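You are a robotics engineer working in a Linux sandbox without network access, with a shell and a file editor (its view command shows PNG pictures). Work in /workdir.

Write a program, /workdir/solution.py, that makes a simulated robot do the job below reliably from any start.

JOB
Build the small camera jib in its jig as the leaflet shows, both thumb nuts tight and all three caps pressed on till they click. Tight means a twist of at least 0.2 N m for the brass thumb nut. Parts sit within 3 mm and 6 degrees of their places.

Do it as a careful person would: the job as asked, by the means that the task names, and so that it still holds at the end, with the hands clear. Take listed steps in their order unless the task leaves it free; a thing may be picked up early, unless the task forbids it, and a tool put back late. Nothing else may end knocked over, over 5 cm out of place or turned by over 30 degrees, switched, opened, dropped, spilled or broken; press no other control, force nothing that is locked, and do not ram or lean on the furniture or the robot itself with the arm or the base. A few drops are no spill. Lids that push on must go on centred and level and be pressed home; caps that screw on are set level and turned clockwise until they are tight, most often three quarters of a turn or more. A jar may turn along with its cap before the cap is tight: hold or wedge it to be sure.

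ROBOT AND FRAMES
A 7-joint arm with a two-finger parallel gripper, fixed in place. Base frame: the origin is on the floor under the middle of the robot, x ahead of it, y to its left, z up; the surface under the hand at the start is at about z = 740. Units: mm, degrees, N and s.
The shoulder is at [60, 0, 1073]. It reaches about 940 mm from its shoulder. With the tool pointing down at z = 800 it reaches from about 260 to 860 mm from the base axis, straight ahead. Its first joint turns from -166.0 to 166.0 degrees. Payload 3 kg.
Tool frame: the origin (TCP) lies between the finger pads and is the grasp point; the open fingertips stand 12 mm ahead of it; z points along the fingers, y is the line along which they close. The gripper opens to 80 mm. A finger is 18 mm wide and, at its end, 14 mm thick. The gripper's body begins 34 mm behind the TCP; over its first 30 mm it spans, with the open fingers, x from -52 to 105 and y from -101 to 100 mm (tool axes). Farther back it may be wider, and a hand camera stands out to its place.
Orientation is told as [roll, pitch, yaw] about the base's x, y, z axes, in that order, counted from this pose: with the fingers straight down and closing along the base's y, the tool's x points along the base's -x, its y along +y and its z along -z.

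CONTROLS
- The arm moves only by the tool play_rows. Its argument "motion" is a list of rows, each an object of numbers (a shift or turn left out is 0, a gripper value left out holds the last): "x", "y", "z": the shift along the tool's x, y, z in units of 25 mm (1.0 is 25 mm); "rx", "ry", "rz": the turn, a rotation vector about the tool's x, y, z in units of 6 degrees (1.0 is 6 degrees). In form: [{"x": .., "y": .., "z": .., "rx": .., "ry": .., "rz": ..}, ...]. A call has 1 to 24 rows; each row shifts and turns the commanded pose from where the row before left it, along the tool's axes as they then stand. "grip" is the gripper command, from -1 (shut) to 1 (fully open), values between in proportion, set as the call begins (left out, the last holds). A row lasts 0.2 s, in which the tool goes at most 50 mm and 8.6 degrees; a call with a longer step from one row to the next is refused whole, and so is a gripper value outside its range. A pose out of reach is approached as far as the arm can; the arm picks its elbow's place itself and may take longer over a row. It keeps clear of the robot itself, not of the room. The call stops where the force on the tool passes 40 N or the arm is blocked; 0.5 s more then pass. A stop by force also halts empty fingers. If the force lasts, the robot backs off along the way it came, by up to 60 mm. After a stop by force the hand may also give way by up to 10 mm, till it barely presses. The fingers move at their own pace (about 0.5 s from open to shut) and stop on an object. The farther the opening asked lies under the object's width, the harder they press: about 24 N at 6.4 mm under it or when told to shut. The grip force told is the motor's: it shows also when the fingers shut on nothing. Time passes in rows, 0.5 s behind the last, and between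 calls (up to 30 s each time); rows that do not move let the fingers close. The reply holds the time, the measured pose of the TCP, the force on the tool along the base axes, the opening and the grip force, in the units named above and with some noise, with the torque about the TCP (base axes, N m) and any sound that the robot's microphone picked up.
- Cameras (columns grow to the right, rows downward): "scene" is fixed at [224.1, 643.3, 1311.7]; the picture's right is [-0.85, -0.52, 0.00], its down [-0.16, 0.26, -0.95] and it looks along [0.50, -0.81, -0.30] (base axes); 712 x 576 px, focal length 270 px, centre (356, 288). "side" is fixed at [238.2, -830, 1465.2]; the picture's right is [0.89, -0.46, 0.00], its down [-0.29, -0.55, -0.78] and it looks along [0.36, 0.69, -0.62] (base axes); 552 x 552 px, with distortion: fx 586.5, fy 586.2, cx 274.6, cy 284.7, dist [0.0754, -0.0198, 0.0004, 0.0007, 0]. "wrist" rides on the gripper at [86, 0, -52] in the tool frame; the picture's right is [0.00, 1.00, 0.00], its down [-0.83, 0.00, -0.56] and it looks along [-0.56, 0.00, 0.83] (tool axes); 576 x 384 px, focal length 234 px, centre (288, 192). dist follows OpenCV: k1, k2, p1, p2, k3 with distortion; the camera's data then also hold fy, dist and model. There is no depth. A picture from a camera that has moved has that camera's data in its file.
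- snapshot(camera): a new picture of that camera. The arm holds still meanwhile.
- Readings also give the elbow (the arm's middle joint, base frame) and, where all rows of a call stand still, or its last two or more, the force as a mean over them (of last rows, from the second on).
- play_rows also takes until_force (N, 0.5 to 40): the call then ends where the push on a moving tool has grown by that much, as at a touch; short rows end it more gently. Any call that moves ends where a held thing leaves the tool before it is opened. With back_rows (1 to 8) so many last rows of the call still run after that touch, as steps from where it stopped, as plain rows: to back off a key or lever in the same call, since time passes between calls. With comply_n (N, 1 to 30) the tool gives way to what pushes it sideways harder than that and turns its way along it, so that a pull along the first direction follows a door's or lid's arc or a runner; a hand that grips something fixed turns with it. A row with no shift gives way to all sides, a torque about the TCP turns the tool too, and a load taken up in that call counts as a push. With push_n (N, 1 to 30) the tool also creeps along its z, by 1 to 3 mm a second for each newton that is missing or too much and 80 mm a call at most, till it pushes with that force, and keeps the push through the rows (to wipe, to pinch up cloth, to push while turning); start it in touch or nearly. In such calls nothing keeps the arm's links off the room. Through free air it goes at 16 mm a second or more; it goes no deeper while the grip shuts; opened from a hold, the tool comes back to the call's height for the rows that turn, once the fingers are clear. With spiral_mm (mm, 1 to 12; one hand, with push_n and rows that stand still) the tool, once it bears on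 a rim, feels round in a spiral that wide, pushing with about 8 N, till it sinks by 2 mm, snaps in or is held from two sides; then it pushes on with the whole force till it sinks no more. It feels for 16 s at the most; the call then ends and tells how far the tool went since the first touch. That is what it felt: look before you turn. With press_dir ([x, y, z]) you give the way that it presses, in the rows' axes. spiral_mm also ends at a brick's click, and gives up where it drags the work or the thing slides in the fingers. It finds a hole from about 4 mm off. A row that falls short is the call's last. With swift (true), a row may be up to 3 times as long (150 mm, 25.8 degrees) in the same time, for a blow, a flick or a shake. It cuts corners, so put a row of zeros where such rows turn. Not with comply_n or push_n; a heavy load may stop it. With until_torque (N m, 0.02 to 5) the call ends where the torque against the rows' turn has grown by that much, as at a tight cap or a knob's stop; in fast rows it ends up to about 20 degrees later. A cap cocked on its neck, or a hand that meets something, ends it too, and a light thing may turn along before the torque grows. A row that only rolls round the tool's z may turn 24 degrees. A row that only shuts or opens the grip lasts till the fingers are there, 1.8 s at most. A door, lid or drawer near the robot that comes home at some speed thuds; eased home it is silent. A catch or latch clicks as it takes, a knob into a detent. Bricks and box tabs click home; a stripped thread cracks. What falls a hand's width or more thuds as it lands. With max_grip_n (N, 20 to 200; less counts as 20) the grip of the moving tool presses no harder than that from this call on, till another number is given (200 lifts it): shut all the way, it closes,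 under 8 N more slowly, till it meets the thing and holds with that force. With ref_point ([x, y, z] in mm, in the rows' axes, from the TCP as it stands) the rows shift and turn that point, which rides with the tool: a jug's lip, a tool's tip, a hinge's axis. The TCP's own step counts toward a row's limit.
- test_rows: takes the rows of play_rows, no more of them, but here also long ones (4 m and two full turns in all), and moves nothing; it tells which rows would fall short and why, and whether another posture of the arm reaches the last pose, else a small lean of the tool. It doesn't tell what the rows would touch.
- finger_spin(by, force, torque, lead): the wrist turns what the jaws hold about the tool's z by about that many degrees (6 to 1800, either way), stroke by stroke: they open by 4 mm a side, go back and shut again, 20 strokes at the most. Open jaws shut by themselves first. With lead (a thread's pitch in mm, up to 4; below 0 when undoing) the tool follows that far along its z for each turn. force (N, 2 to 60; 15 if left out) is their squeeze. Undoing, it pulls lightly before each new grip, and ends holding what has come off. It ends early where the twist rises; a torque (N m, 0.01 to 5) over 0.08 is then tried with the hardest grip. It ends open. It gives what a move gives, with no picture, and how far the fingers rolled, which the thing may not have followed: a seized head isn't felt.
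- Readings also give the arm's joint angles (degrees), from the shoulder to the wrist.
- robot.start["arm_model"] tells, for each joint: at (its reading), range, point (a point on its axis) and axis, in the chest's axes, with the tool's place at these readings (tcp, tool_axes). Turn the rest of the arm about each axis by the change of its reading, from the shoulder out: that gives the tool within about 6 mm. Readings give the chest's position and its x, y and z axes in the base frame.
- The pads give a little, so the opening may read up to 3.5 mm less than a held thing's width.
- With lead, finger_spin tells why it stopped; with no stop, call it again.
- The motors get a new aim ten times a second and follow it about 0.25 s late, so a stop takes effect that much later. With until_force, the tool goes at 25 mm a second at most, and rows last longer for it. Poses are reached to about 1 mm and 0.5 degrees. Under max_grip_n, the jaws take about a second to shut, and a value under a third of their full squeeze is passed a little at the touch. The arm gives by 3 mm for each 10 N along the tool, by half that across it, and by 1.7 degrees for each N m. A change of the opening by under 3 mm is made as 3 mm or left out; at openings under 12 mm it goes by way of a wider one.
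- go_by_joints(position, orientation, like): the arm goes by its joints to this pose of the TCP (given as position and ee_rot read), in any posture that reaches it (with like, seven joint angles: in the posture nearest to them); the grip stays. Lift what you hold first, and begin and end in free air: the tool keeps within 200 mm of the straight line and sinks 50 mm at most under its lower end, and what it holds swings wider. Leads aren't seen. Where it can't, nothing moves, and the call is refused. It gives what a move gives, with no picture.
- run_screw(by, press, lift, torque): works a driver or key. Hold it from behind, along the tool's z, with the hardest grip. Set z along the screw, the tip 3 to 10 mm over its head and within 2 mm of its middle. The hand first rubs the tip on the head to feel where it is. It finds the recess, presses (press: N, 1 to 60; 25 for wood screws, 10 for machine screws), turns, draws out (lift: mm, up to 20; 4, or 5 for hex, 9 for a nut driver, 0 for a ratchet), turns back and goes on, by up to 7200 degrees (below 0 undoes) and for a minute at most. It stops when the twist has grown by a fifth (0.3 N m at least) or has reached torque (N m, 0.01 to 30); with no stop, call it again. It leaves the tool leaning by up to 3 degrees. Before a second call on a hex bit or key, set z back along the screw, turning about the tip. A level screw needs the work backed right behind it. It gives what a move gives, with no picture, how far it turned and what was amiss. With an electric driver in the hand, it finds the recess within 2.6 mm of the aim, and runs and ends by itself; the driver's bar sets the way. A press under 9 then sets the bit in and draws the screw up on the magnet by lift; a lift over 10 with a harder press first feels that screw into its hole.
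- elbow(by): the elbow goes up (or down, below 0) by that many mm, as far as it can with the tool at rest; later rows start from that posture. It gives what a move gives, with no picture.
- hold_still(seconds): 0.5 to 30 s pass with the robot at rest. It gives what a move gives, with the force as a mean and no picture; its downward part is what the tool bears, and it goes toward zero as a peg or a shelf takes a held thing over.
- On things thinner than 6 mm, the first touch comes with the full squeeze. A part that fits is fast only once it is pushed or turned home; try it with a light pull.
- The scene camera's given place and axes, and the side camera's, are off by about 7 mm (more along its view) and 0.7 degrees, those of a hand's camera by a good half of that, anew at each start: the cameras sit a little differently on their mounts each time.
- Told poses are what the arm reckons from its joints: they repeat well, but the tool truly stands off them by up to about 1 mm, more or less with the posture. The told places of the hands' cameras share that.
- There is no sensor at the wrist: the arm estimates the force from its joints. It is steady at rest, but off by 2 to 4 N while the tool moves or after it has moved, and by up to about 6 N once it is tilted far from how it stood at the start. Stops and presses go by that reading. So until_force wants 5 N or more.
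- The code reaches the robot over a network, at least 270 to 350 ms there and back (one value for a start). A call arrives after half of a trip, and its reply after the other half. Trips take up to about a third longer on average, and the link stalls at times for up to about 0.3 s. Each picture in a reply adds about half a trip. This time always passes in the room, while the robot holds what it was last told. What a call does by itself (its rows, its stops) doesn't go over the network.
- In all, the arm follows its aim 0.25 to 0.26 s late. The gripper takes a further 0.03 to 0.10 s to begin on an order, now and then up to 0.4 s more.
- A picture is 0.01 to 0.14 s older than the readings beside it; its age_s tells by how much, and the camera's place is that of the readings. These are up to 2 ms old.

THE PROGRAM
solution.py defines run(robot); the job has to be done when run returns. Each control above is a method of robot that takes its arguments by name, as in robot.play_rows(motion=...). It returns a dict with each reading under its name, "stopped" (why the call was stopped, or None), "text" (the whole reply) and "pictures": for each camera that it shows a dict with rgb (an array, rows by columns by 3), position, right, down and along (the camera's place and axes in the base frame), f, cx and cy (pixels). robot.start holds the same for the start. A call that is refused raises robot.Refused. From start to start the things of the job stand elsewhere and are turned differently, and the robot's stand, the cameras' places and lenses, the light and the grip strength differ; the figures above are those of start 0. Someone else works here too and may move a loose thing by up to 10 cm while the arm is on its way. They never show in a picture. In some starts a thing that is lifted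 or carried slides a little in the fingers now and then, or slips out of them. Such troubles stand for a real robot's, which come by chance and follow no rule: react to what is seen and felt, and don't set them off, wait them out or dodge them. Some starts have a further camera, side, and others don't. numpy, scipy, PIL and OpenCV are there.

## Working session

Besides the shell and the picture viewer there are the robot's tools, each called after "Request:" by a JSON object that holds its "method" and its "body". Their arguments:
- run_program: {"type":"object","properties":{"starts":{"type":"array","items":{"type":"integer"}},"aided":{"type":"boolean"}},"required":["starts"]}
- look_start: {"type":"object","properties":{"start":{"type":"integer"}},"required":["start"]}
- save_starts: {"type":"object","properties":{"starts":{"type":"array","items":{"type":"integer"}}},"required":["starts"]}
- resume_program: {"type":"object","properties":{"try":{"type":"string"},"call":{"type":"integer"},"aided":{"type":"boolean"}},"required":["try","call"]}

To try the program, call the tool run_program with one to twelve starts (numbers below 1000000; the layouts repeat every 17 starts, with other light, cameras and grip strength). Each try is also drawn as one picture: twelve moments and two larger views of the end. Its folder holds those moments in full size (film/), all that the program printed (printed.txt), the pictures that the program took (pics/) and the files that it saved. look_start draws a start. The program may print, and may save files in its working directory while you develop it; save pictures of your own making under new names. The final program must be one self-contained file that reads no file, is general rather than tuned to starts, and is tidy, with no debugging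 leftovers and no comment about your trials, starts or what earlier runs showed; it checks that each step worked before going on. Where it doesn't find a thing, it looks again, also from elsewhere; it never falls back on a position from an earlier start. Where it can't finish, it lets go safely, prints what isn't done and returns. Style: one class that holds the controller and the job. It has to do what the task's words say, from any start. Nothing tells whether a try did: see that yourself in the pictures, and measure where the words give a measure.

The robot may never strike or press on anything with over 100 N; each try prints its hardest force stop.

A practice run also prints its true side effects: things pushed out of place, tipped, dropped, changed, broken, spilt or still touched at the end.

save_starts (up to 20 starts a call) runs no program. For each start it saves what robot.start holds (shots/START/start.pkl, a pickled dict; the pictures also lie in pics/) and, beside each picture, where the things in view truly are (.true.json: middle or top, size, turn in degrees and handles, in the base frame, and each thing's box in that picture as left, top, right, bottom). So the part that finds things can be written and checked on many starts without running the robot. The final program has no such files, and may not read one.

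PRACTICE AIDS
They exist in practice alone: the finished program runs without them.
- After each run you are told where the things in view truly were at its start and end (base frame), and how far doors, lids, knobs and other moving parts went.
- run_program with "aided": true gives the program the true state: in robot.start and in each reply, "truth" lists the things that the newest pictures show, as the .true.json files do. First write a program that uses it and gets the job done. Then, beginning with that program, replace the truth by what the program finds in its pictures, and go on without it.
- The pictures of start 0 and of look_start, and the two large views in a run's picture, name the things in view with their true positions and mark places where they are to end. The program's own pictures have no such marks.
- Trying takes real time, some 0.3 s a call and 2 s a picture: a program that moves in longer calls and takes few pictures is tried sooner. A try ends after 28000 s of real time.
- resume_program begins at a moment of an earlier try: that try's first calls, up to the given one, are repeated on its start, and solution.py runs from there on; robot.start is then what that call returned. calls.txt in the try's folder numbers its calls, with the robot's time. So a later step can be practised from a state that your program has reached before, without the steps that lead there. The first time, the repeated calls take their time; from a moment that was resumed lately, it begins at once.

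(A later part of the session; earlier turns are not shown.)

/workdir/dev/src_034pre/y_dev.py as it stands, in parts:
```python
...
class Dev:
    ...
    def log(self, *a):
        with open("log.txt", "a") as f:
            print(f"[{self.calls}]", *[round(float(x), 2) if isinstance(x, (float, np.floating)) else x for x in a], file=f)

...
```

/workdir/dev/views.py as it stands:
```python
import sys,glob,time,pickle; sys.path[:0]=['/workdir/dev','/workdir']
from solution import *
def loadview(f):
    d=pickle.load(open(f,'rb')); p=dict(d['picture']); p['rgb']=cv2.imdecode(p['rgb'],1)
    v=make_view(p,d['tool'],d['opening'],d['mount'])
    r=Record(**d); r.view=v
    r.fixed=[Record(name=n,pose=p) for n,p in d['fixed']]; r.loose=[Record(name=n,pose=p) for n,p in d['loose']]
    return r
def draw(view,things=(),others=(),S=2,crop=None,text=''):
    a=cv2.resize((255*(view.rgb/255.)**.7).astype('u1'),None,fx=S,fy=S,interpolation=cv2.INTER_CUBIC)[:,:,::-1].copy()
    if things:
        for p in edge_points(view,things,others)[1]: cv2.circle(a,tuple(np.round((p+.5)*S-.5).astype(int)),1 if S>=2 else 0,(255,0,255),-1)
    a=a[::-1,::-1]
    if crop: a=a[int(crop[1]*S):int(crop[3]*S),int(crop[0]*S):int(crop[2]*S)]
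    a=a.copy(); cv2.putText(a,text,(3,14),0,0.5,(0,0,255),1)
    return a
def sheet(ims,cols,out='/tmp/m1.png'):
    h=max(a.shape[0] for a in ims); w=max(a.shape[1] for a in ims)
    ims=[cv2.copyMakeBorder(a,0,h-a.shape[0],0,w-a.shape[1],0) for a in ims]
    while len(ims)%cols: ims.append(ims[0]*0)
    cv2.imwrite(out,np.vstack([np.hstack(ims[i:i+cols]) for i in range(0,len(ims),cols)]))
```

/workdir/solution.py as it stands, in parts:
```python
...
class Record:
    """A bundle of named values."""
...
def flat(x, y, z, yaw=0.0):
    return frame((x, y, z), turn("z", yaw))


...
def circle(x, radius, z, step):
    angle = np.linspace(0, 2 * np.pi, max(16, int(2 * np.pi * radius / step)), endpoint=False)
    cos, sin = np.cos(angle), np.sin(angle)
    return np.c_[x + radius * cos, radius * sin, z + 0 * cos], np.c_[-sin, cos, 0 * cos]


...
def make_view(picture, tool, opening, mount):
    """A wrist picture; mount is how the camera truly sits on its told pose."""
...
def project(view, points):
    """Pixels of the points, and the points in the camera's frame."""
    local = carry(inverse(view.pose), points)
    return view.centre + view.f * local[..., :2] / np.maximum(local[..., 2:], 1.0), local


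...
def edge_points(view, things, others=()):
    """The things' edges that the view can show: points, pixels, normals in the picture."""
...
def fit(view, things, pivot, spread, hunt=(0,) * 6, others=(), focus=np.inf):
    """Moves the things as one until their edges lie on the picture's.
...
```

```bash
cd /workdir; awk '/STEP camera/{f=1} f' runs/036_start209/log.txt | cut -c1-200 | head -60; ls runs/036_start209/pics | grep png | tr '\n' ' '
```

```text
[45] STEP camera bracket t 102.3
[46]     > grip=1 [738.0, -75.1, 855.7] [0.1, 0.0, -6.1] F [0.7, 0.0, -1.9] T [0.15, -0.01, 0.05] w 79.9 0.1  
[47]     >  [795.7, -403.5, 826.5] [-0.2, -23.8, -28.8] F [-1.2, -0.2, 0.5] T [0.09, -0.14, 0.03] w 79.9 0.2  
[48]   seen camera bracket [ 842.03 -427.2   740.  ] 14.82 0.69 was [ 838.97 -426.51  740.  ]
[48]   pick camera bracket -18 22 lean -36 yaw 134.82 open 14 early 0 left None cost 63.13
[49]     >  [732.8, -377.8, 826.4] [-0.2, 26.1, 107.8] F [-1.0, 1.4, 0.6] T [-0.03, -0.16, -0.01] w 79.9 0.1  
[50]     >  [824.2, -432.5, 801.6] [0.0, 36.1, 134.5] F [-0.7, 0.3, -1.2] T [0.08, -0.1, 0.02] w 79.9 0.1  
[51]     > grip=-0.65 [824.2, -432.4, 801.6] [0.0, 36.1, 134.6] F [-0.6, 0.4, -1.1] T [0.08, -0.1, 0.01] w 13.9 0.1  
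[52]     >  [825.0, -431.6, 802.6] [0.1, 36.1, 134.6] F [-1.0, -1.0, -0.8] T [0.18, -0.19, 0.07] w 13.9 0.1  
[53]     >  [824.5, -432.2, 801.0] [0.0, 35.6, 135.0] F [-0.2, -0.6, 0.0] T [0.19, -0.06, -0.02] w 13.9 0.0  
[54]   still [ 0.91  3.75  0.   -0.    0.   -0.55] 0.55
[55]     > grip=1 [824.6, -432.2, 801.3] [0.0, 35.6, 135.0] F [-0.1, -0.6, -0.1] T [0.18, -0.06, -0.01] w 79.9 0.1  
[56]     >  [717.8, -363.2, 825.9] [-0.2, -9.3, 12.2] F [-1.4, -1.6, -2.0] T [0.27, -0.27, 0.0] w 79.9 0.1  
[57]     >  [799.6, -402.8, 825.9] [0.0, -23.8, -28.6] F [-0.6, 0.0, -0.5] T [0.14, -0.09, -0.01] w 79.9 0.1  
[58]   seen camera bracket [ 841.93 -427.45  740.  ] 14.76 0.69 was [ 842.03 -427.2   740.  ]
[58]   pick camera bracket -18 22 lean -36 yaw 134.76 open 14 early 0 left None cost 63.12
[59]     >  [733.4, -378.1, 826.3] [-0.1, 26.4, 107.7] F [-0.7, 0.1, 1.0] T [0.14, -0.14, -0.04] w 79.9 0.2  
[60]     >  [824.4, -432.6, 801.4] [-0.1, 35.6, 134.5] F [-0.1, 0.6, -0.3] T [0.16, -0.07, -0.04] w 79.9 0.1  
[61]     > grip=-0.65 [824.3, -432.7, 801.6] [-0.1, 35.6, 134.5] F [-0.1, 0.0, 0.0] T [0.24, -0.05, -0.01] w 13.9 0.2  
[62]     >  [825.1, -431.7, 801.4] [-0.1, 36.1, 134.5] F [0.4, -0.6, -0.1] T [0.27, 0.01, -0.04] w 13.9 0.0  
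[63]     >  [824.1, -432.7, 802.5] [-0.1, 36.1, 135.1] F [-0.7, 0.7, 0.1] T [0.1, -0.1, -0.01] w 13.9 0.1  
[64]   still [ 1.11  3.83  0.   -0.    0.   -0.29] 0.52
[65]     > grip=1 [824.3, -432.6, 802.0] [-0.1, 36.1, 135.0] F [-0.2, 0.8, 0.0] T [0.08, -0.03, -0.05] w 79.9 0.0  
[66]     >  [732.4, -353.6, 828.6] [0.1, 0.0, 14.1] F [0.5, 0.4, 0.0] T [0.1, -0.02, 0.03] w 79.9 0.0  
[67]     >  [818.0, -378.9, 829.1] [0.0, -24.2, -63.5] F [-0.7, 0.1, -0.7] T [0.01, -0.05, 0.0] w 79.9 0.0  
[69]     >  [796.1, -402.7, 829.5] [0.1, -24.3, -28.5] F [-0.1, 0.2, -1.3] T [0.18, -0.02, -0.03] w 79.9 0.0  
[71]     >  [788.5, -433.3, 828.8] [0.2, -24.1, 6.1] F [-0.4, 0.6, -1.5] T [0.16, -0.07, -0.03] w 79.9 0.0  
[73]     >  [730.4, -367.0, 841.8] [0.4, 19.1, 132.6] F [-1.8, 0.4, -0.9] T [0.05, -0.23, -0.07] w 79.9 0.1  
[74]     >  [820.2, -414.5, 841.5] [-0.4, 23.9, 146.2] F [-0.2, 1.1, -1.2] T [-0.04, -0.02, -0.1] w 79.9 0.0  
[75]   study camera bracket [ 843.79 -425.3   747.  ] slant 0.0 up [-0.  0.  1.] score 0.31 TRUE ([843.0, -439.0, 763.0], 0, -75.0)
[76]     > grip=1 [820.3, -414.3, 841.0] [-0.3, 24.0, 146.2] F [-0.8, -0.1, -1.4] T [0.11, -0.07, -0.03] w 79.9 0.0  
[77]     >  [716.3, -357.0, 841.2] [0.0, -14.2, 5.8] F [-0.8, 1.6, -0.3] T [0.12, -0.06, 0.05] w 79.9 0.0  
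[78]     >  [800.3, -404.5, 826.5] [-0.1, -24.2, -28.3] F [-1.2, 0.1, 0.4] T [0.17, -0.1, -0.01] w 79.9 0.2  
[79]   seen camera bracket [ 841.88 -427.57  740.  ] 14.67 0.65 was [ 841.93 -427.45  740.  ]
[79]   pick camera bracket -18 22 lean -36 yaw 134.67 open 14 early 0 left None cost 63.12
[80]     >  [732.7, -377.9, 826.3] [0.1, 26.2, 107.7] F [0.1, 0.0, 1.3] T [0.2, -0.03, -0.05] w 79.9 0.1  
[81]     >  [824.3, -432.3, 801.3] [-0.4, 35.7, 134.4] F [-0.7, -0.7, 0.9] T [0.35, 0.0, -0.02] w 79.9 0.1  
[82]     > grip=-0.65 [824.4, -432.7, 801.9] [-0.4, 35.8, 134.4] F [-0.2, -0.4, 0.3] T [0.26, 0.0, -0.08] w 13.6 0.1  
[83]     >  [824.9, -431.8, 801.6] [0.2, 35.8, 134.7] F [-1.0, 0.2, 0.3] T [0.2, -0.03, -0.11] w 13.6 0.2  
[84]   still [ 1.17  4.06  0.   -0.    0.   -0.28] 0.56
[85]     > grip=1 [824.9, -431.9, 801.9] [0.2, 35.8, 134.7] F [-0.9, 0.4, 0.3] T [0.17, -0.02, -0.11] w 79.9 0.0  
[86]     >  [731.8, -354.2, 828.9] [0.2, -0.8, 14.1] F [0.0, 0.2, -1.9] T [0.16, 0.03, 0.0] w 79.9 0.1  
[87]     >  [817.4, -379.8, 828.1] [-0.1, -24.2, -63.4] F [-0.1, 0.5, 1.0] T [0.21, -0.01, -0.08] w 79.9 0.0  
[89]     >  [796.6, -401.8, 829.2] [-0.2, -24.2, -28.6] F [0.2, -1.0, -1.1] T [0.3, 0.01, -0.05] w 79.9 0.0  
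[91]     >  [789.1, -433.2, 828.9] [0.0, -23.9, 6.1] F [-0.2, 0.4, -2.4] T [0.13, 0.02, -0.04] w 79.9 0.0  
[93]     >  [729.9, -367.4, 842.3] [0.0, 19.0, 132.6] F [-0.5, -0.7, -0.1] T [0.18, -0.09, -0.08] w 79.9 0.2  
[94]     >  [820.4, -414.0, 841.6] [-0.4, 24.0, 146.1] F [-1.9, 0.7, 1.0] T [0.03, 0.0, -0.1] w 79.9 0.1  
[95]   study camera bracket [ 843.22 -424.71  747.  ] slant 0.0 up [-0.  0.  1.] score 0.27 TRUE ([843.0, -439.0, 763.0], 0, -75.0)
[96]     > grip=1 [820.5, -413.5, 840.7] [-0.3, 24.2, 146.1] F [-0.9, -0.9, -0.2] T [0.15, 0.05, -0.03] w 79.9 0.0  
[97]     >  [715.3, -358.3, 841.1] [0.0, -14.3, 6.4] F [-0.5, 0.6, -2.0] T [0.11, -0.02, -0.06] w 79.9 0.1  
[98]     >  [799.7, -404.3, 826.9] [-0.3, -24.0, -28.8] F [-1.2, -0.5, -0.7] T [0.2, -0.11, -0.01] w 79.9 0.0  
[99]   seen camera bracket [ 841.64 -427.23  740.  ] 14.69 0.66 was [ 841.88 -427.57  740.  ]
[99]   pick camera bracket -18 22 lean -36 yaw 134.69 open 14 early 0 left None cost 63.12
[100]     >  [732.5, -378.0, 826.6] [-0.2, 25.8, 107.8] F [-1.7, 1.0, -0.1] T [0.03, -0.08, -0.09] w 79.9 0.1  
[101]     >  [823.9, -432.7, 802.8] [0.1, 35.9, 134.5] F [0.1, -0.2, 1.0] T [0.15, 0.1, 0.01] w 79.9 0.0  
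[102]     > grip=-0.65 [823.7, -432.6, 801.6] [0.2, 35.8, 134.5] F [-1.5, 0.6, -0.6] T [0.04, -0.08, 0.03] w 13.9 0.0  
[103]     >  [824.4, -431.8, 803.1] [0.2, 35.9, 134.5] F [-1.3, -1.1, -1.6] T [0.17, -0.15, 0.08] w 13.9 0.1  
[104]     >  [824.4, -432.8, 801.3] [-0.5, 36.3, 134.7] F [-1.0, -0.9, 0.0] T [0.23, -0.08, 0.02] w 13.9 0.0  
[105]   still [ 1.32  3.64  0.   -0.    0.   -0.32] 0.57
[106]     > grip=1 [824.5, -432.6, 801.5] [-0.4, 36.4, 134.7] F [-0.7, -0.6, -0.4] T [0.2, -0.05, 0.02] w 79.9 0.0  
000_scene.png 000_side.png 000_wrist.png 004_wrist.png 006_wrist.png 009_wrist.png 011_wrist.png 014_wrist.png 016_wrist.png 019_wrist.png 021_wrist.png 024_wrist.png 026_wrist.png 029_wrist.png 033_wrist.png 039_wrist.png 046_wrist.png 058_wrist.png 061_wrist.png 069_wrist.png 074_wrist.png 081_wrist.png 087_wrist.png 089_wrist.png 091_wrist.png 095_wrist.png 100_wrist.png 106_wrist.png 111_wrist.png 113_wrist.png 115_wrist.png 119_wrist.png 124_wrist.png 131_wrist.png 136_wrist.png 138_wrist.png 140_wrist.png 144_wrist.png 149_wrist.png 156_wrist.png 160_wrist.png 162_wrist.png 165_wrist.png 168_wrist.png 173_wrist.png 179_wrist.png 
```

```bash
cd /workdir; cat dev/views.py | head -50; cat > /tmp/ov.py <<'EOF'
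import sys; sys.path[:0]=['/workdir','/workdir/dev']
import pickle, numpy as np, cv2
import solution as S
def load(f):
    v=pickle.load(open(f,'rb')); p=dict(v['picture']); p['rgb']=cv2.imdecode(p['rgb'],1)
    return S.make_view(p,v['tool'],v['opening'],v['mount']),v
ims=[]
for n in (48,54):
    view,v=load(f'/workdir/runs/036_start209/view_{n:03d}.pkl')
    row=[]
    for pose in (None,S.flat(842.03,-427.2,740,14.82),S.flat(838.9,-423.5,740,15)):
        c=S.project(view,np.array([840,-430,755.]))[0].astype(int); x0,y0=max(c[0]-90,0),max(c[1]-80,0)
        im=cv2.resize(view.rgb[y0:y0+160,x0:x0+180].astype(np.uint8),None,fx=3,fy=3,interpolation=cv2.INTER_CUBIC)
        if pose is not None:
            t=S.Record(name='camera bracket',pose=pose)
            pts,pix,nor=S.edge_points(view,[t])
            for p in pix: cv2.circle(im,tuple(((p-(x0,y0)+0.5)*3).astype(int)),1,(0,0,255),-1)
            r=S.fit(view,[t],pose,(2,2,0,0,0,1)); print(n,pose[:2,3],r.change,r.share)
        row.append(im)
    ims.append(np.hstack(row))
cv2.imwrite('/tmp/ov.png',np.vstack(ims)[...,::-1])
EOF
python3 /tmp/ov.py
```

```text
import sys,glob,time,pickle; sys.path[:0]=['/workdir/dev','/workdir']
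from solution import *
def loadview(f):
    d=pickle.load(open(f,'rb')); p=dict(d['picture']); p['rgb']=cv2.imdecode(p['rgb'],1)
    v=make_view(p,d['tool'],d['opening'],d['mount'])
    r=Record(**d); r.view=v
    r.fixed=[Record(name=n,pose=p) for n,p in d['fixed']]; r.loose=[Record(name=n,pose=p) for n,p in d['loose']]
    return r
def draw(view,things=(),others=(),S=2,crop=None,text=''):
    a=cv2.resize((255*(view.rgb/255.)**.7).astype('u1'),None,fx=S,fy=S,interpolation=cv2.INTER_CUBIC)[:,:,::-1].copy()
    if things:
        for p in edge_points(view,things,others)[1]: cv2.circle(a,tuple(np.round((p+.5)*S-.5).astype(int)),1 if S>=2 else 0,(255,0,255),-1)
    a=a[::-1,::-1]
    if crop: a=a[int(crop[1]*S):int(crop[3]*S),int(crop[0]*S):int(crop[2]*S)]
    a=a.copy(); cv2.putText(a,text,(3,14),0,0.5,(0,0,255),1)
    return a
def sheet(ims,cols,out='/tmp/m1.png'):
    h=max(a.shape[0] for a in ims); w=max(a.shape[1] for a in ims)
    ims=[cv2.copyMakeBorder(a,0,h-a.shape[0],0,w-a.shape[1],0) for a in ims]
    while len(ims)%cols: ims.append(ims[0]*0)
    cv2.imwrite(out,np.vstack([np.hstack(ims[i:i+cols]) for i in range(0,len(ims),cols)]))
48 [ 842.03 -427.2 ] [ 0.   -0.    0.   -0.   -0.    0.01] 0.8162544169611308
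48 [ 838.9 -423.5] [ 1.69 -2.39  0.    0.    0.    0.67] 0.3321554770318021
54 [ 842.03 -427.2 ] [ 0.4  -0.71 -0.    0.    0.    0.4 ] 0.4270833333333333
54 [ 838.9 -423.5] [-0.29 -0.63 -0.   -0.    0.   -0.07] 0.37777777777777777
```

View /tmp/ov.png

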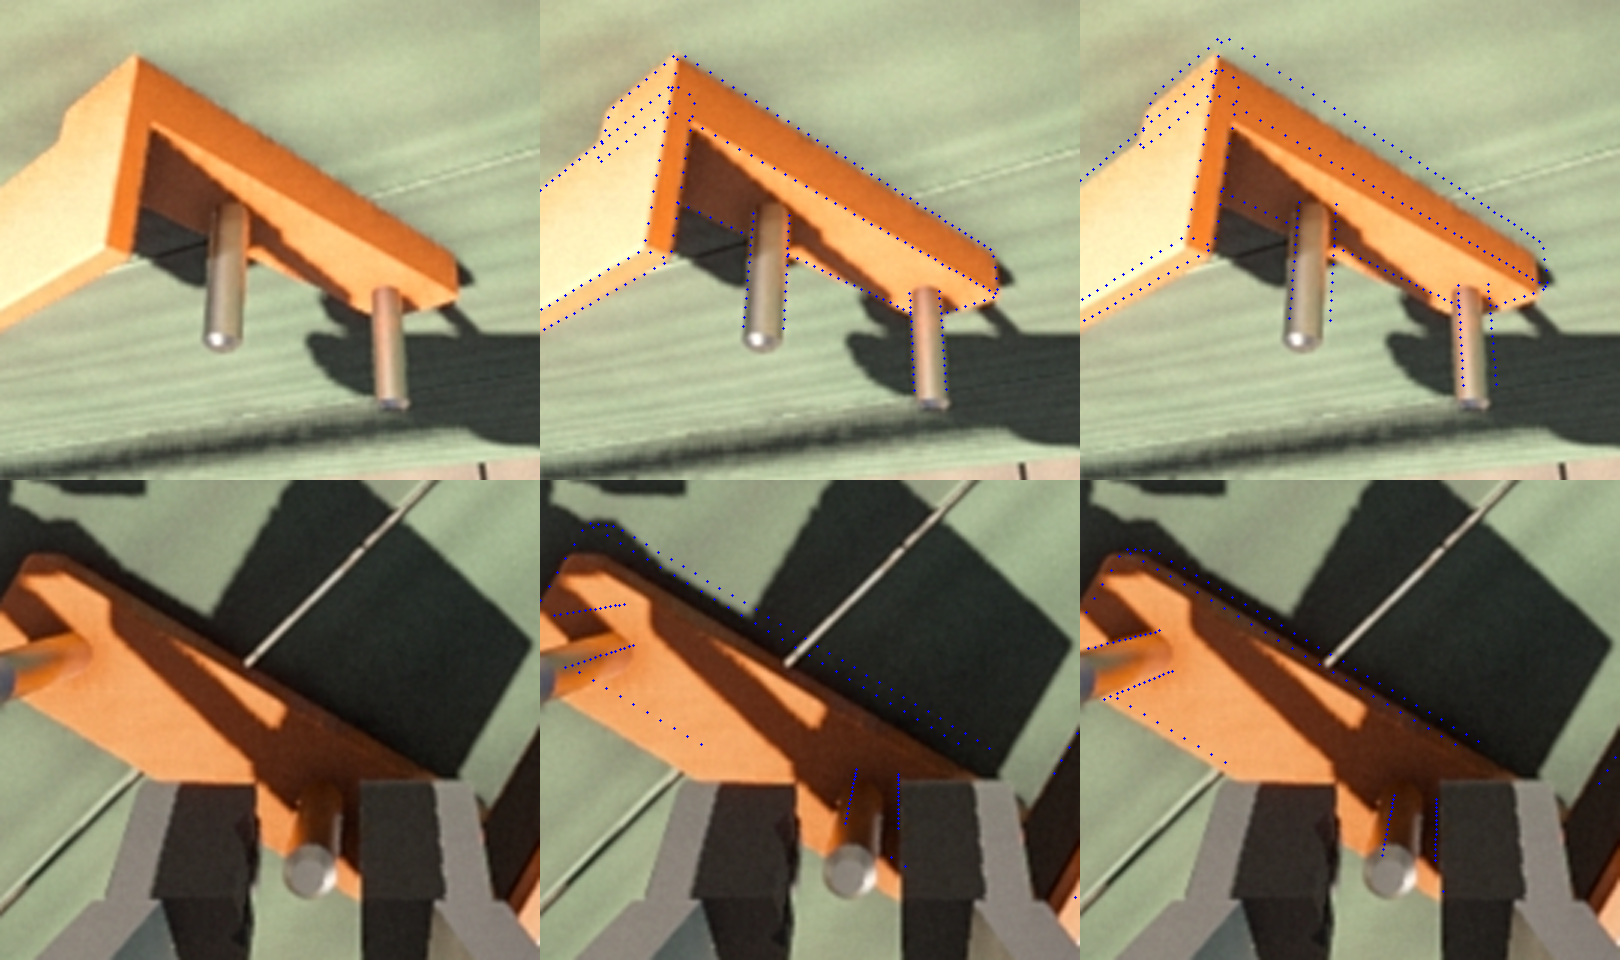

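```bash
cd /workdir; cat runs/036_start209/pics/058_wrist.json; echo; grep -l dist shots/*/pics/*wrist.json | wc -l; ls shots/*/pics/*wrist.json | wc -l; grep -l '"dist"' runs/*/pics/000_wrist.json | wc -l; awk '/STEP camera/{exit} 1' runs/036_start209/log.txt | grep -v '    >' | cut -c1-700; python3 - <<'EOF'
import sys; sys.path[:0]=['/workdir/dev','/workdir']
import pickle,glob,numpy as np
from scipy.spatial.transform import Rotation as R
np.set_printoptions(precision=2,suppress=True,linewidth=200)
for d in sorted(glob.glob('/workdir/runs/03[346]_*')+glob.glob('/workdir/runs/02[126]_*')):
    fs=sorted(glob.glob(d+'/view_*.pkl'))
    v=pickle.load(open(fs[-1],'rb')); m=v['mount']
    l=[x for x in open(d+'/log.txt') if '] jig' in x]
    print(d[-14:], m[:3,3], R.from_matrix(m[:3,:3]).as_rotvec(degrees=True), round(v['picture']['f'],1), l[0][16:70] if l else '')
EOF
```

```text
{"position": [653.1, -65.4, 908.2], "right": [0.1069, 0.9943, 0.0025], "down": [0.8211, -0.0897, 0.5637], "along": [0.5607, -0.0582, -0.826], "f": 233.7, "cx": 288.0, "cy": 192.0, "age_s": 0.033}
0
137
0
[23] jig [('jig', array([ 753.39, -131.84,  740.  ]), np.float64(0.08918773867378128)), ('leaflet', array([915.34,  -5.61, 740.  ]), np.float64(9.493151965010911))]
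[23] map boom 573,-60,740 -96 s0.81; levelling bar 652,-176,740 -87 s0.67; mast bracket 706,135,740 -36 s0.63; camera bracket 839,-427,740 15 s0.52; large counterweight 487,34,740 -0 s0.77; small counterweight 551,264,740 -0 s0.74; thumb nut 747,216,740 -0 s0.70; thumb nut 835,269,740 0 s0.70; post cap 556,187,740 0 s0.75; pin cap 541,-450,740 0 s0.77; pin cap 758,-526,740 0 s0.69; spacer 749,-406,740 0 s0.70; spacer 530,-338,740 0 s0.70; spacer 595,-488,740 -0 s0.69; spacer 649,-457,740 -0 s0.67
[23] STEP mast bracket t 41.8
[26]   seen mast bracket [706.63 135.59 740.  ] -36.29 0.61 was [706.27 135.01 740.  ]
[26]   pick mast bracket -8 8.2 lean 0 yaw -36.29 open 41 early 0 left None cost 13.54
[31]   still [-0.58 -2.74  0.   -0.    0.   -0.  ] 0.87
[36]   hold [ 0.63 -0.11 -0.04 -0.05  0.17  0.13] 0.27 wide [ 1.93 -0.38 -3.26  0.03 -1.31  0.13] 0.43 shift 5.24
[36]   local [ 0.05  1.11  0.02 -0.   -0.   -0.02] 0.85
[39]   down [-0.01  0.48  2.  ]
[40]   spiral n row 8: it sank and bears again, or is held from two sides; the commanded pose is now the measured one
[40]   down [-0.41  0.98 -0.1 ]
[45]   check mast bracket [-1.01 -1.21  0.01 -0.01  0.01 -0.11] 0.91
ns/021_start17 [-1.05 -2.02  4.49] [ 0.37 -0.16 -0.32] 233.7 , array([ 750.93, -129.58,  740.  ]), np.float64(-0.04
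ns/021_start18 [-0.06 -0.26 -3.32] [ 0.12  0.09 -0.39] 233.7 , array([ 750.  , -130.58,  740.  ]), np.float64(0.097
ns/021_start19 [ 1.65 -1.08  6.79] [ 0.27  0.32 -0.19] 233.7 , array([ 748.67, -130.04,  740.  ]), np.float64(-0.09
ns/021_start21 [-4.55 -0.44  2.55] [0.38 0.18 0.01] 233.7 , array([ 749.75, -130.61,  740.  ]), np.float64(0.019
ns/021_start22 [-0.72  0.56 -3.61] [ 0.32 -0.11 -0.11] 233.7 , array([ 749.64, -130.08,  740.  ]), np.float64(-0.18
ns/021_start23 [0.49 0.69 1.7 ] [-0.04 -0.24 -0.18] 233.7 , array([ 750.13, -130.18,  740.  ]), np.float64(-0.14
ns/022_start20 [-0.56 -1.04 -8.35] [ 0.2   0.12 -0.27] 233.7 , array([ 751.  , -129.76,  740.  ]), np.float64(-0.00
ns/022_start24 [ 0.46 -0.03 -1.25] [-0.13  0.21  0.16] 233.7 , array([ 749.55, -129.91,  740.  ]), np.float64(0.087
ns/022_start25 [-3.2  -3.01  3.65] [ 0.23  0.19 -0.15] 233.7 , array([ 749.33, -130.67,  740.  ]), np.float64(0.146
ns/022_start26 [ 0.38  2.51 -7.32] [ 0.14 -0.38 -0.16] 233.7 , array([ 749.22, -130.68,  740.  ]), np.float64(0.044
ns/022_start27 [-1.65  1.17  0.08] [ 0.14 -0.14  0.26] 233.7 , array([ 749.86, -131.05,  740.  ]), np.float64(0.014
ns/022_start28 [ 1.98  2.39 -0.68] [ 0.39 -0.03 -0.39] 233.7 , array([ 748.65, -129.98,  740.  ]), np.float64(0.004
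ns/022_start29 [-1.85 -0.33  1.17] [-0.    0.14  0.19] 233.7 , array([ 749.32, -128.64,  740.  ]), np.float64(0.103
ns/022_start30 [ 3.54 -0.79 -3.87] [ 0.29 -0.2   0.07] 233.7 , array([ 748.84, -129.14,  740.  ]), np.float64(-0.02
ns/022_start31 [-0.27 -0.04  3.4 ] [-0.17 -0.05  0.03] 233.7 , array([ 749.03, -129.91,  740.  ]), np.float64(0.055
ns/022_start32 [-2.91  1.83 -0.8 ] [0.15 0.28 0.3 ] 233.7 , array([ 750.91, -130.02,  740.  ]), np.float64(-0.11
ns/022_start33 [3.07 1.37 0.18] [ 0.16 -0.61  0.24] 233.7 , array([ 750.2 , -129.23,  740.  ]), np.float64(0.183
ns/026_start38 [ 0.22 -1.41 -6.32] [-0.26 -0.13 -0.07] 233.7 , array([ 748.99, -130.74,  740.  ]), np.float64(0.005
ns/026_start39 [0. 0. 0.] [0. 0. 0.] 233.7 
ns/026_start40 [ 3.88 -0.22  8.68] [-0.4   0.32 -0.23] 233.7 , array([ 749.34, -128.82,  740.  ]), np.float64(0.040
ns/026_start41 [-2.47  2.72  7.15] [0.26 0.08 0.09] 233.7 , array([ 749.63, -129.31,  740.  ]), np.float64(0.224
ns/026_start42 [-1.27 -0.14 -2.76] [-0.05 -0.34  0.17] 233.7 , array([ 750.65, -129.59,  740.  ]), np.float64(-0.00
ns/026_start43 [5.52 1.88 1.44] [ 0.12 -0.31 -0.3 ] 233.7 , array([ 750.09, -131.62,  740.  ]), np.float64(-0.06
/033_start1026 [-0.26  2.18  2.41] [ 0.26 -0.01  0.22] 233.7 , array([ 750.84, -127.45,  740.  ]), np.float64(0.101
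/033_start1028 [-0.33 -0.02  1.75] [ 0.1  -0.2  -0.58] 233.7 , array([ 749.58, -128.52,  740.  ]), np.float64(0.181
/033_start1035 [ 0.75 -2.75  4.02] [-0.11 -0.01 -0.37] 233.7 , array([ 751.24, -130.68,  740.  ]), np.float64(0.062
/033_start1046 [-2.58 -1.51  0.86] [0.16 0.37 0.02] 233.7 , array([ 750.09, -128.83,  740.  ]), np.float64(0.014
/033_start1053 [-0.19 -0.02 -3.12] [-0.09 -0.21 -0.23] 233.7 , array([ 750.01, -130.96,  740.  ]), np.float64(0.088
/033_start1071 [-1.97  0.09 -0.17] [0.21 0.14 0.07] 233.7 , array([ 749.35, -130.38,  740.  ]), np.float64(0.047
/033_start1109 [-2.78 -2.85  2.05] [-0.39 -0.14 -0.22] 233.7 , array([ 750.36, -130.58,  740.  ]), np.float64(0.208
ns/033_start39 [ 1.81  3.18 -3.95] [-0.08  0.11  0.24] 233.7 , array([ 749.22, -130.64,  740.  ]), np.float64(0.076
/034_start1016 [ 0.61  2.33 -7.64] [-0.2   0.19 -0.35] 233.7 , array([ 751.22, -130.19,  740.  ]), np.float64(0.129
/034_start1076 [ 5.27  1.95 -2.19] [-0.09 -0.28  0.05] 233.7 , array([ 750.55, -129.24,  740.  ]), np.float64(0.100
/034_start1108 [-1.7   2.77 -2.11] [ 0.19  0.11 -0.02] 233.7 , array([ 750.38, -130.78,  740.  ]), np.float64(-0.07
/034_start1111 [ 0.22  1.39 -0.94] [ 0.02  0.07 -0.47] 233.7 , array([ 750.57, -131.  ,  740.  ]), np.float64(0.114
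s/036_start209 [4.3  0.48 6.3 ] [-0.21 -0.15 -0.25] 233.7 , array([ 753.39, -131.84,  740.  ]), np.float64(0.089
```

```bash
cd /workdir; cat > /tmp/cal.py <<'EOF'
import sys; sys.path[:0]=['/workdir/dev','/workdir']
from views import *
d=sys.argv[1]
fs=sorted(glob.glob(d+'/view_*.pkl'))
L=[loadview(f) for f in fs[:12]]
m=L[11].mount; jig=L[11].fixed[0]
ims=[]
for r in L[6:11]+[L[4]]:
    r.view.pose=r.view.told@m
    a=fit(r.view,[jig],jig.pose,(8,8,8,1,1,2)); print(a.change,a.share)
    ims.append(draw(r.view,[jig],S=1.5))
sheet(ims,2)
EOF
python3 /tmp/cal.py runs/036_start209; head -24 runs/036_start209/log.txt | cut -c1-120
```

```text
[ 0.09 -0.46  0.7   0.6   0.12 -0.04] 0.7127659574468085
[ 0.19 -0.16  0.09  0.07 -0.01 -0.02] 0.773037542662116
[ 1.28 -0.14 -1.78 -0.47 -0.17  0.27] 0.5300546448087432
[-0.11 -0.01 -0.49  0.08  0.05 -0.04] 0.7687861271676301
[-0.44 -0.42  1.05  0.17 -0.14  0.21] 0.7642045454545454
[-0.53  0.25 -0.02 -0.23  0.12 -0.1 ] 0.8058252427184466
[1]     > grip=1 [339.9, -249.0, 1045.5] [0.0, 0.0, 0.0] F [0.1, 0.0, 0.0] T [0.0, 0.0, 0.0] w 79.9 0.0  
[2]     >  [495.5, 202.9, 950.0] [-0.1, 20.1, 25.0] F [1.2, 1.9, 1.1] T [-0.01, -0.04, 0.0] w 79.9 0.2  
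[4]     >  [534.5, -67.6, 948.8] [0.1, 20.1, -8.1] F [0.0, 1.1, -0.3] T [0.14, -0.02, 0.02] w 79.9 0.0  
[6]     >  [417.1, -320.9, 950.2] [0.0, 20.1, -42.0] F [0.1, 1.2, -0.7] T [0.17, -0.01, 0.08] w 79.9 0.0  
[8]     >  [618.7, -405.7, 931.2] [0.2, 4.8, -35.9] F [-0.6, 0.4, 0.0] T [0.11, -0.15, -0.06] w 79.9 0.1  
[10]     >  [690.7, -110.3, 928.9] [-0.2, 12.0, -10.1] F [0.1, 2.7, -0.8] T [-0.19, -0.02, 0.16] w 79.9 0.1  
[12]     >  [722.7, 190.5, 929.9] [0.1, 5.0, 15.9] F [-0.2, 0.0, -1.5] T [0.11, -0.14, 0.09] w 79.9 0.1  
[14]     >  [715.1, -136.9, 900.0] [0.0, 0.1, 92.6] F [0.3, 0.4, -1.2] T [0.06, -0.03, -0.03] w 79.9 0.1  
[16]     >  [713.3, -136.2, 900.0] [0.1, -0.1, 2.1] F [0.0, 0.7, -0.9] T [0.09, -0.09, -0.05] w 79.9 0.0  
[18]     >  [715.1, -135.2, 900.4] [0.2, 0.0, -87.4] F [-0.6, 1.7, -0.3] T [-0.01, -0.11, 0.0] w 79.9 0.1  
[20]     >  [693.7, -137.5, 890.5] [0.1, 22.2, 2.5] F [0.0, 1.4, 0.5] T [0.12, -0.03, 0.14] w 79.9 0.1  
[22]     >  [733.5, -135.6, 920.0] [-0.4, -21.9, 2.7] F [-1.2, -0.4, -1.0] T [0.12, -0.21, 0.0] w 79.9 0.0  
[23] jig [('jig', array([ 753.39, -131.84,  740.  ]), np.float64(0.08918773867378128)), ('leaflet', array([915.34,  -5.6
[23] map boom 573,-60,740 -96 s0.81; levelling bar 652,-176,740 -87 s0.67; mast bracket 706,135,740 -36 s0.63; camera br
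[23] STEP mast bracket t 41.8
[24]     > grip=1 [734.0, -135.7, 919.8] [-0.3, -21.8, 2.6] F [-1.2, 0.6, -1.5] T [0.02, -0.2, -0.07] w 79.9 0.1  
[25]     >  [694.0, 133.2, 843.3] [0.1, -0.3, 11.5] F [1.2, 1.7, -0.3] T [-0.07, 0.1, -0.01] w 79.9 0.0  
[26]   seen mast bracket [706.63 135.59 740.  ] -36.29 0.61 was [706.27 135.01 740.  ]
[26]   pick mast bracket -8 8.2 lean 0 yaw -36.29 open 41 early 0 left None cost 13.54
[27]     >  [699.2, 140.4, 798.2] [0.0, 0.1, -36.1] F [0.7, 0.7, 0.1] T [0.13, 0.04, 0.03] w 79.9 0.1  
[28]     > grip=0.025 [699.1, 140.3, 798.4] [0.0, 0.1, -36.1] F [0.6, 0.6, 0.1] T [0.13, 0.03, 0.04] w 41.1 0.1  
[29]     >  [700.7, 140.0, 799.6] [0.0, 0.1, -36.1] F [-0.9, -0.2, -1.3] T [0.26, -0.12, 0.01] w 41.1 0.1  
[30]     >  [700.5, 140.3, 798.3] [0.0, 0.1, -36.6] F [-0.6, -0.3, -0.1] T [0.24, -0.03, 0.02] w 41.1 0.0  
[31]   still [-0.58 -2.74  0.   -0.    0.   -0.  ] 0.87
```

View /tmp/m1.png

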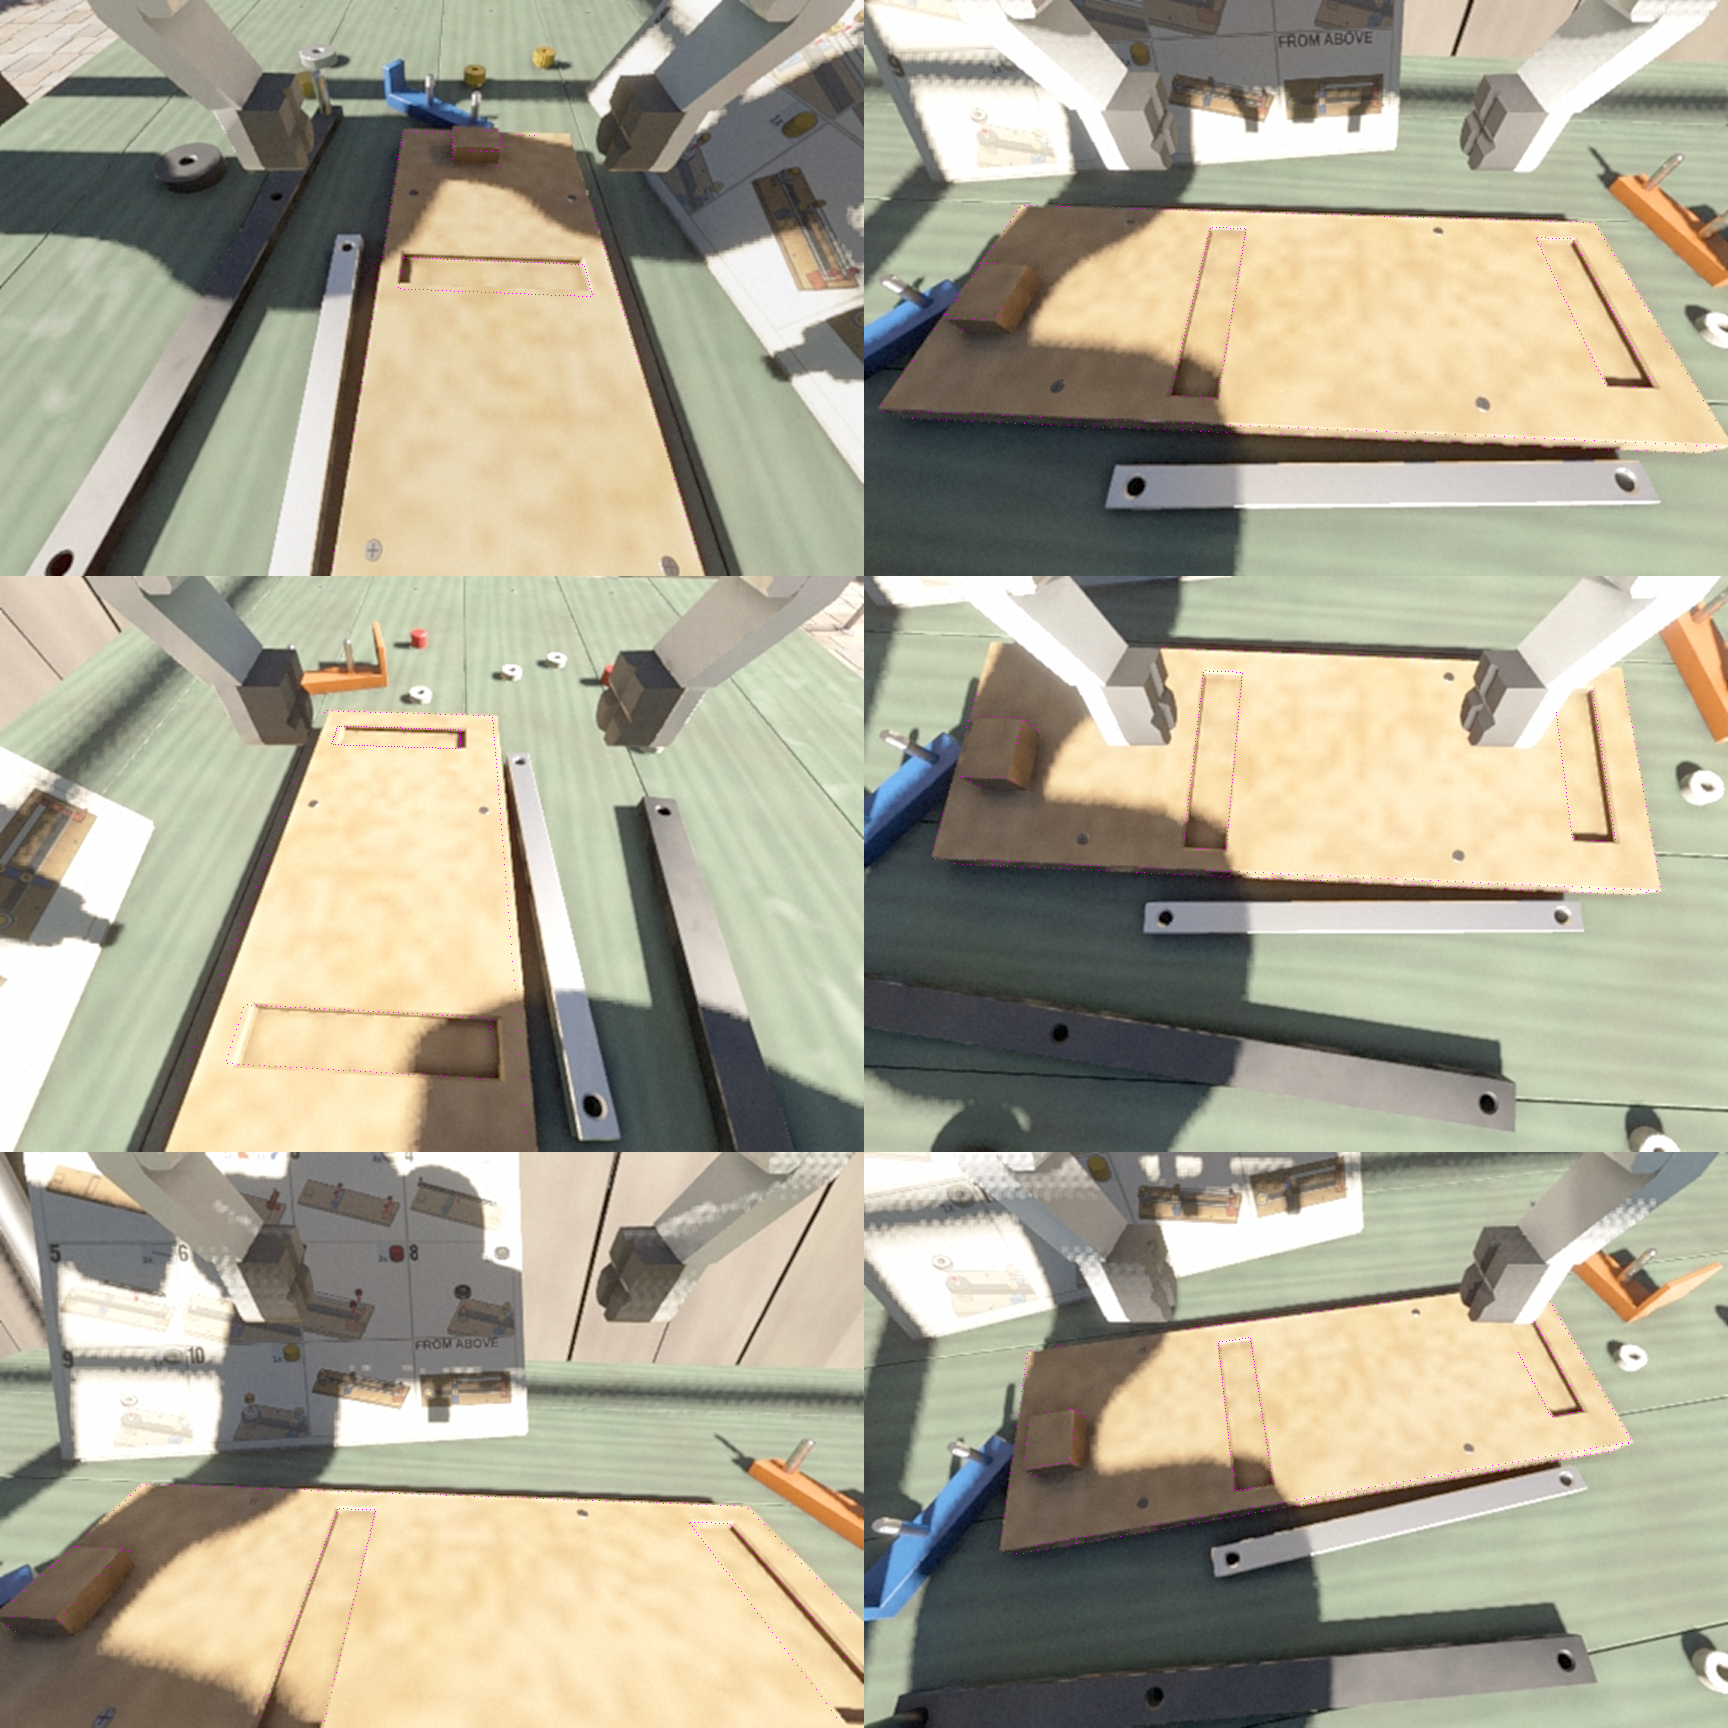

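```bash
cd /workdir; cat dev/truth.py | head -40; ls shots | tr '\n' ' '; python3 - <<'EOF'
import pickle
v=pickle.load(open('/workdir/runs/036_start209/view_011.pkl','rb'))
for t in v['truth']: print(t)
EOF
cat dev/remap.py | head -60
```

```text
import json,glob,numpy as np
def truth(i):
    th={}
    for f in glob.glob(f'/workdir/shots/{i}/pics/*.true.json'):
        for t in json.load(open(f))['things']:
            th[(t['name'],tuple(t['centre']))]=t
    return [t for k,t in sorted(th.items())]
0 1 10 1000 1001 1002 1003 1004 1005 1006 1007 1008 1009 1010 1011 1012 1013 1014 1015 1016 1017 1018 1019 1020 1021 1022 1023 1024 1025 1026 1027 1028 1029 1030 1031 1032 1033 1034 1035 1036 1037 1038 1039 1040 1041 1042 1043 1044 1045 1046 1047 1048 1049 1050 1051 1052 1053 1054 1055 1056 1057 1058 1059 1060 1061 1062 1063 1064 1065 1066 1067 1068 1069 1070 1071 1072 1073 1074 1075 1076 1077 1078 1079 1080 1081 1082 1083 1084 1085 1086 1087 1088 1089 1090 1091 1092 1093 1094 1095 1096 1097 1098 1099 11 1100 1101 1102 1103 1104 1105 1106 1107 1108 1109 1110 1111 1112 1113 1114 1115 1116 1117 1118 12 13 14 15 16 2 3 39 4 5 6 7 8 9 {'name': 'mast bracket', 'centre': [703.0, 137.0, 761.0], 'size': [25.0, 124.0, 42.0], 'yaw': -126.0, 'tilt': 0, 'foot_top_z': [740.0, 782.0]}
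{'name': 'camera bracket', 'centre': [843.0, -439.0, 763.0], 'size': [57.0, 108.0, 45.0], 'yaw': -75.0, 'tilt': 0, 'foot_top_z': [740.0, 785.0]}
{'name': 'spacer', 'centre': [529.0, -335.0, 744.0], 'size': [22.0, 22.0, 8.0], 'yaw': -67.0, 'tilt': 0, 'foot_top_z': [740.0, 748.0]}
{'name': 'spacer', 'centre': [594.0, -486.0, 744.0], 'size': [22.0, 22.0, 8.0], 'yaw': -60.0, 'tilt': 0, 'foot_top_z': [740.0, 748.0]}
{'name': 'spacer', 'centre': [747.0, -404.0, 744.0], 'size': [22.0, 22.0, 8.0], 'yaw': -86.0, 'tilt': 0, 'foot_top_z': [740.0, 748.0]}
{'name': 'spacer', 'centre': [648.0, -455.0, 744.0], 'size': [22.0, 22.0, 8.0], 'yaw': -78.0, 'tilt': 0, 'foot_top_z': [740.0, 748.0]}
{'name': 'jib boom', 'centre': [570.0, -58.0, 765.0], 'size': [400.0, 25.0, 50.0], 'yaw': -96.0, 'tilt': 0, 'foot_top_z': [740.0, 789.0]}
{'name': 'leveling bar', 'centre': [649.0, -174.0, 746.0], 'size': [264.0, 18.0, 12.0], 'yaw': -87.0, 'tilt': 0, 'foot_top_z': [740.0, 752.0]}
{'name': 'large counterweight', 'centre': [485.0, 37.0, 747.0], 'size': [56.0, 56.0, 14.0], 'yaw': -65.0, 'tilt': 0, 'foot_top_z': [740.0, 754.0]}
{'name': 'small counterweight', 'centre': [547.0, 265.0, 746.0], 'size': [44.0, 44.0, 12.0], 'yaw': -79.0, 'tilt': 0, 'foot_top_z': [740.0, 752.0]}
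{'name': 'brass thumb nut', 'centre': [743.0, 218.0, 748.0], 'size': [26.0, 26.0, 16.0], 'yaw': -66.0, 'tilt': 0, 'foot_top_z': [740.0, 756.0]}
{'name': 'pin cap', 'centre': [540.0, -447.0, 747.0], 'size': [20.0, 20.0, 15.0], 'yaw': -111.0, 'tilt': 0, 'foot_top_z': [740.0, 755.0]}
{'name': 'brass thumb nut', 'centre': [831.0, 270.0, 748.0], 'size': [26.0, 26.0, 16.0], 'yaw': -75.0, 'tilt': 0, 'foot_top_z': [740.0, 756.0]}
{'name': 'pin cap', 'centre': [757.0, -524.0, 747.0], 'size': [20.0, 20.0, 15.0], 'yaw': -90.0, 'tilt': 0, 'foot_top_z': [740.0, 755.0]}
{'name': 'post cap', 'centre': [553.0, 188.0, 748.0], 'size': [28.0, 28.0, 17.0], 'yaw': -71.0, 'tilt': 0, 'foot_top_z': [740.0, 757.0]}
{'name': 'leaflet', 'centre': [998.0, 6.0, 873.0], 'size': [420.0, 193.0, 265.0], 'yaw': -81.0, 'tilt': 0, 'foot_top_z': [740.0, 1005.0]}
"""re-runs the first map of each run (11 views, and the 6 of the survey) against the truth"""
import sys; sys.path[:0]=['/workdir/dev']
from views import *
import json, multiprocessing
cv2.setNumThreads(1)
N={'jib boom':'boom','leveling bar':'levelling bar','brass thumb nut':'thumb nut'}
def truth(k):
    tr=[]
    for f in glob.glob(f'/workdir/shots/{k%17}/pics/*.true.json'):
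        t=json.load(open(f)); t=t['things'] if isinstance(t,dict) else t
        for x in t:
            n=N.get(x['name'],x['name'])
            if n in KIT and n!='jig' and not any(a==n and np.hypot(*(p-x['centre'][:2]))<8 for a,p,_ in tr): tr.append((n,np.array(x['centre'][:2]),x['yaw']))
    return tr
def one(d):
    fs=sorted(glob.glob(d+'/view_*.pkl'))
    if len(fs)<12: return ''
    R=[loadview(f) for f in fs[:12]]; r=R[11]; views=[x.view for x in R[:11]]
    if not r.fixed: return ''
    for v in views: v.pose=v.told@r.mount
    tr=truth(int(d.split('start')[1])); line=d.split('/')[-1]
    for vs in (views,views[:6]):
        loose=[]; junk=[(0,'')]; t0=time.time()
        for name in list(KIT)[1:]:
            f=find(name,vs,r.table,(660,-130,TABLE),520,r.fixed+loose,KIT[name].count)
            loose+=f
            junk+=[(t.score,name+str(t.pose[:2,3].round())) for t in find(name,vs,r.table,(660,-130,TABLE),520,r.fixed+loose,1)] if JUNK else []
        out=[]
        for n,p,yaw in tr:
            c=[t for t in loose if t.name==n and np.hypot(*(t.pose[:2,3]-p))<(25 if 'camera' in n else 14)]
            if not c: out.append(f'MISS {n} {p}')
            elif n=='boom' and abs(wrap(heading(c[0].pose)-yaw))>10: out.append('BOOM FLIPPED')
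        line+=' | %d min %.2f %s'%(len(loose),*min((t.score,t.name) for t in loose))+(' junk %.2f %s'%max(junk) if max(junk)[0] else '')+' %.0fs '%(time.time()-t0)+' '.join(out)
    return line
JUNK='-j' in sys.argv
if __name__=='__main__':
    for l in multiprocessing.Pool(2).imap(one,[d for a in sys.argv[1:] for d in sorted(glob.glob(f'/workdir/runs/{a}*'))]):
        if l: print(l,flush=True)
```

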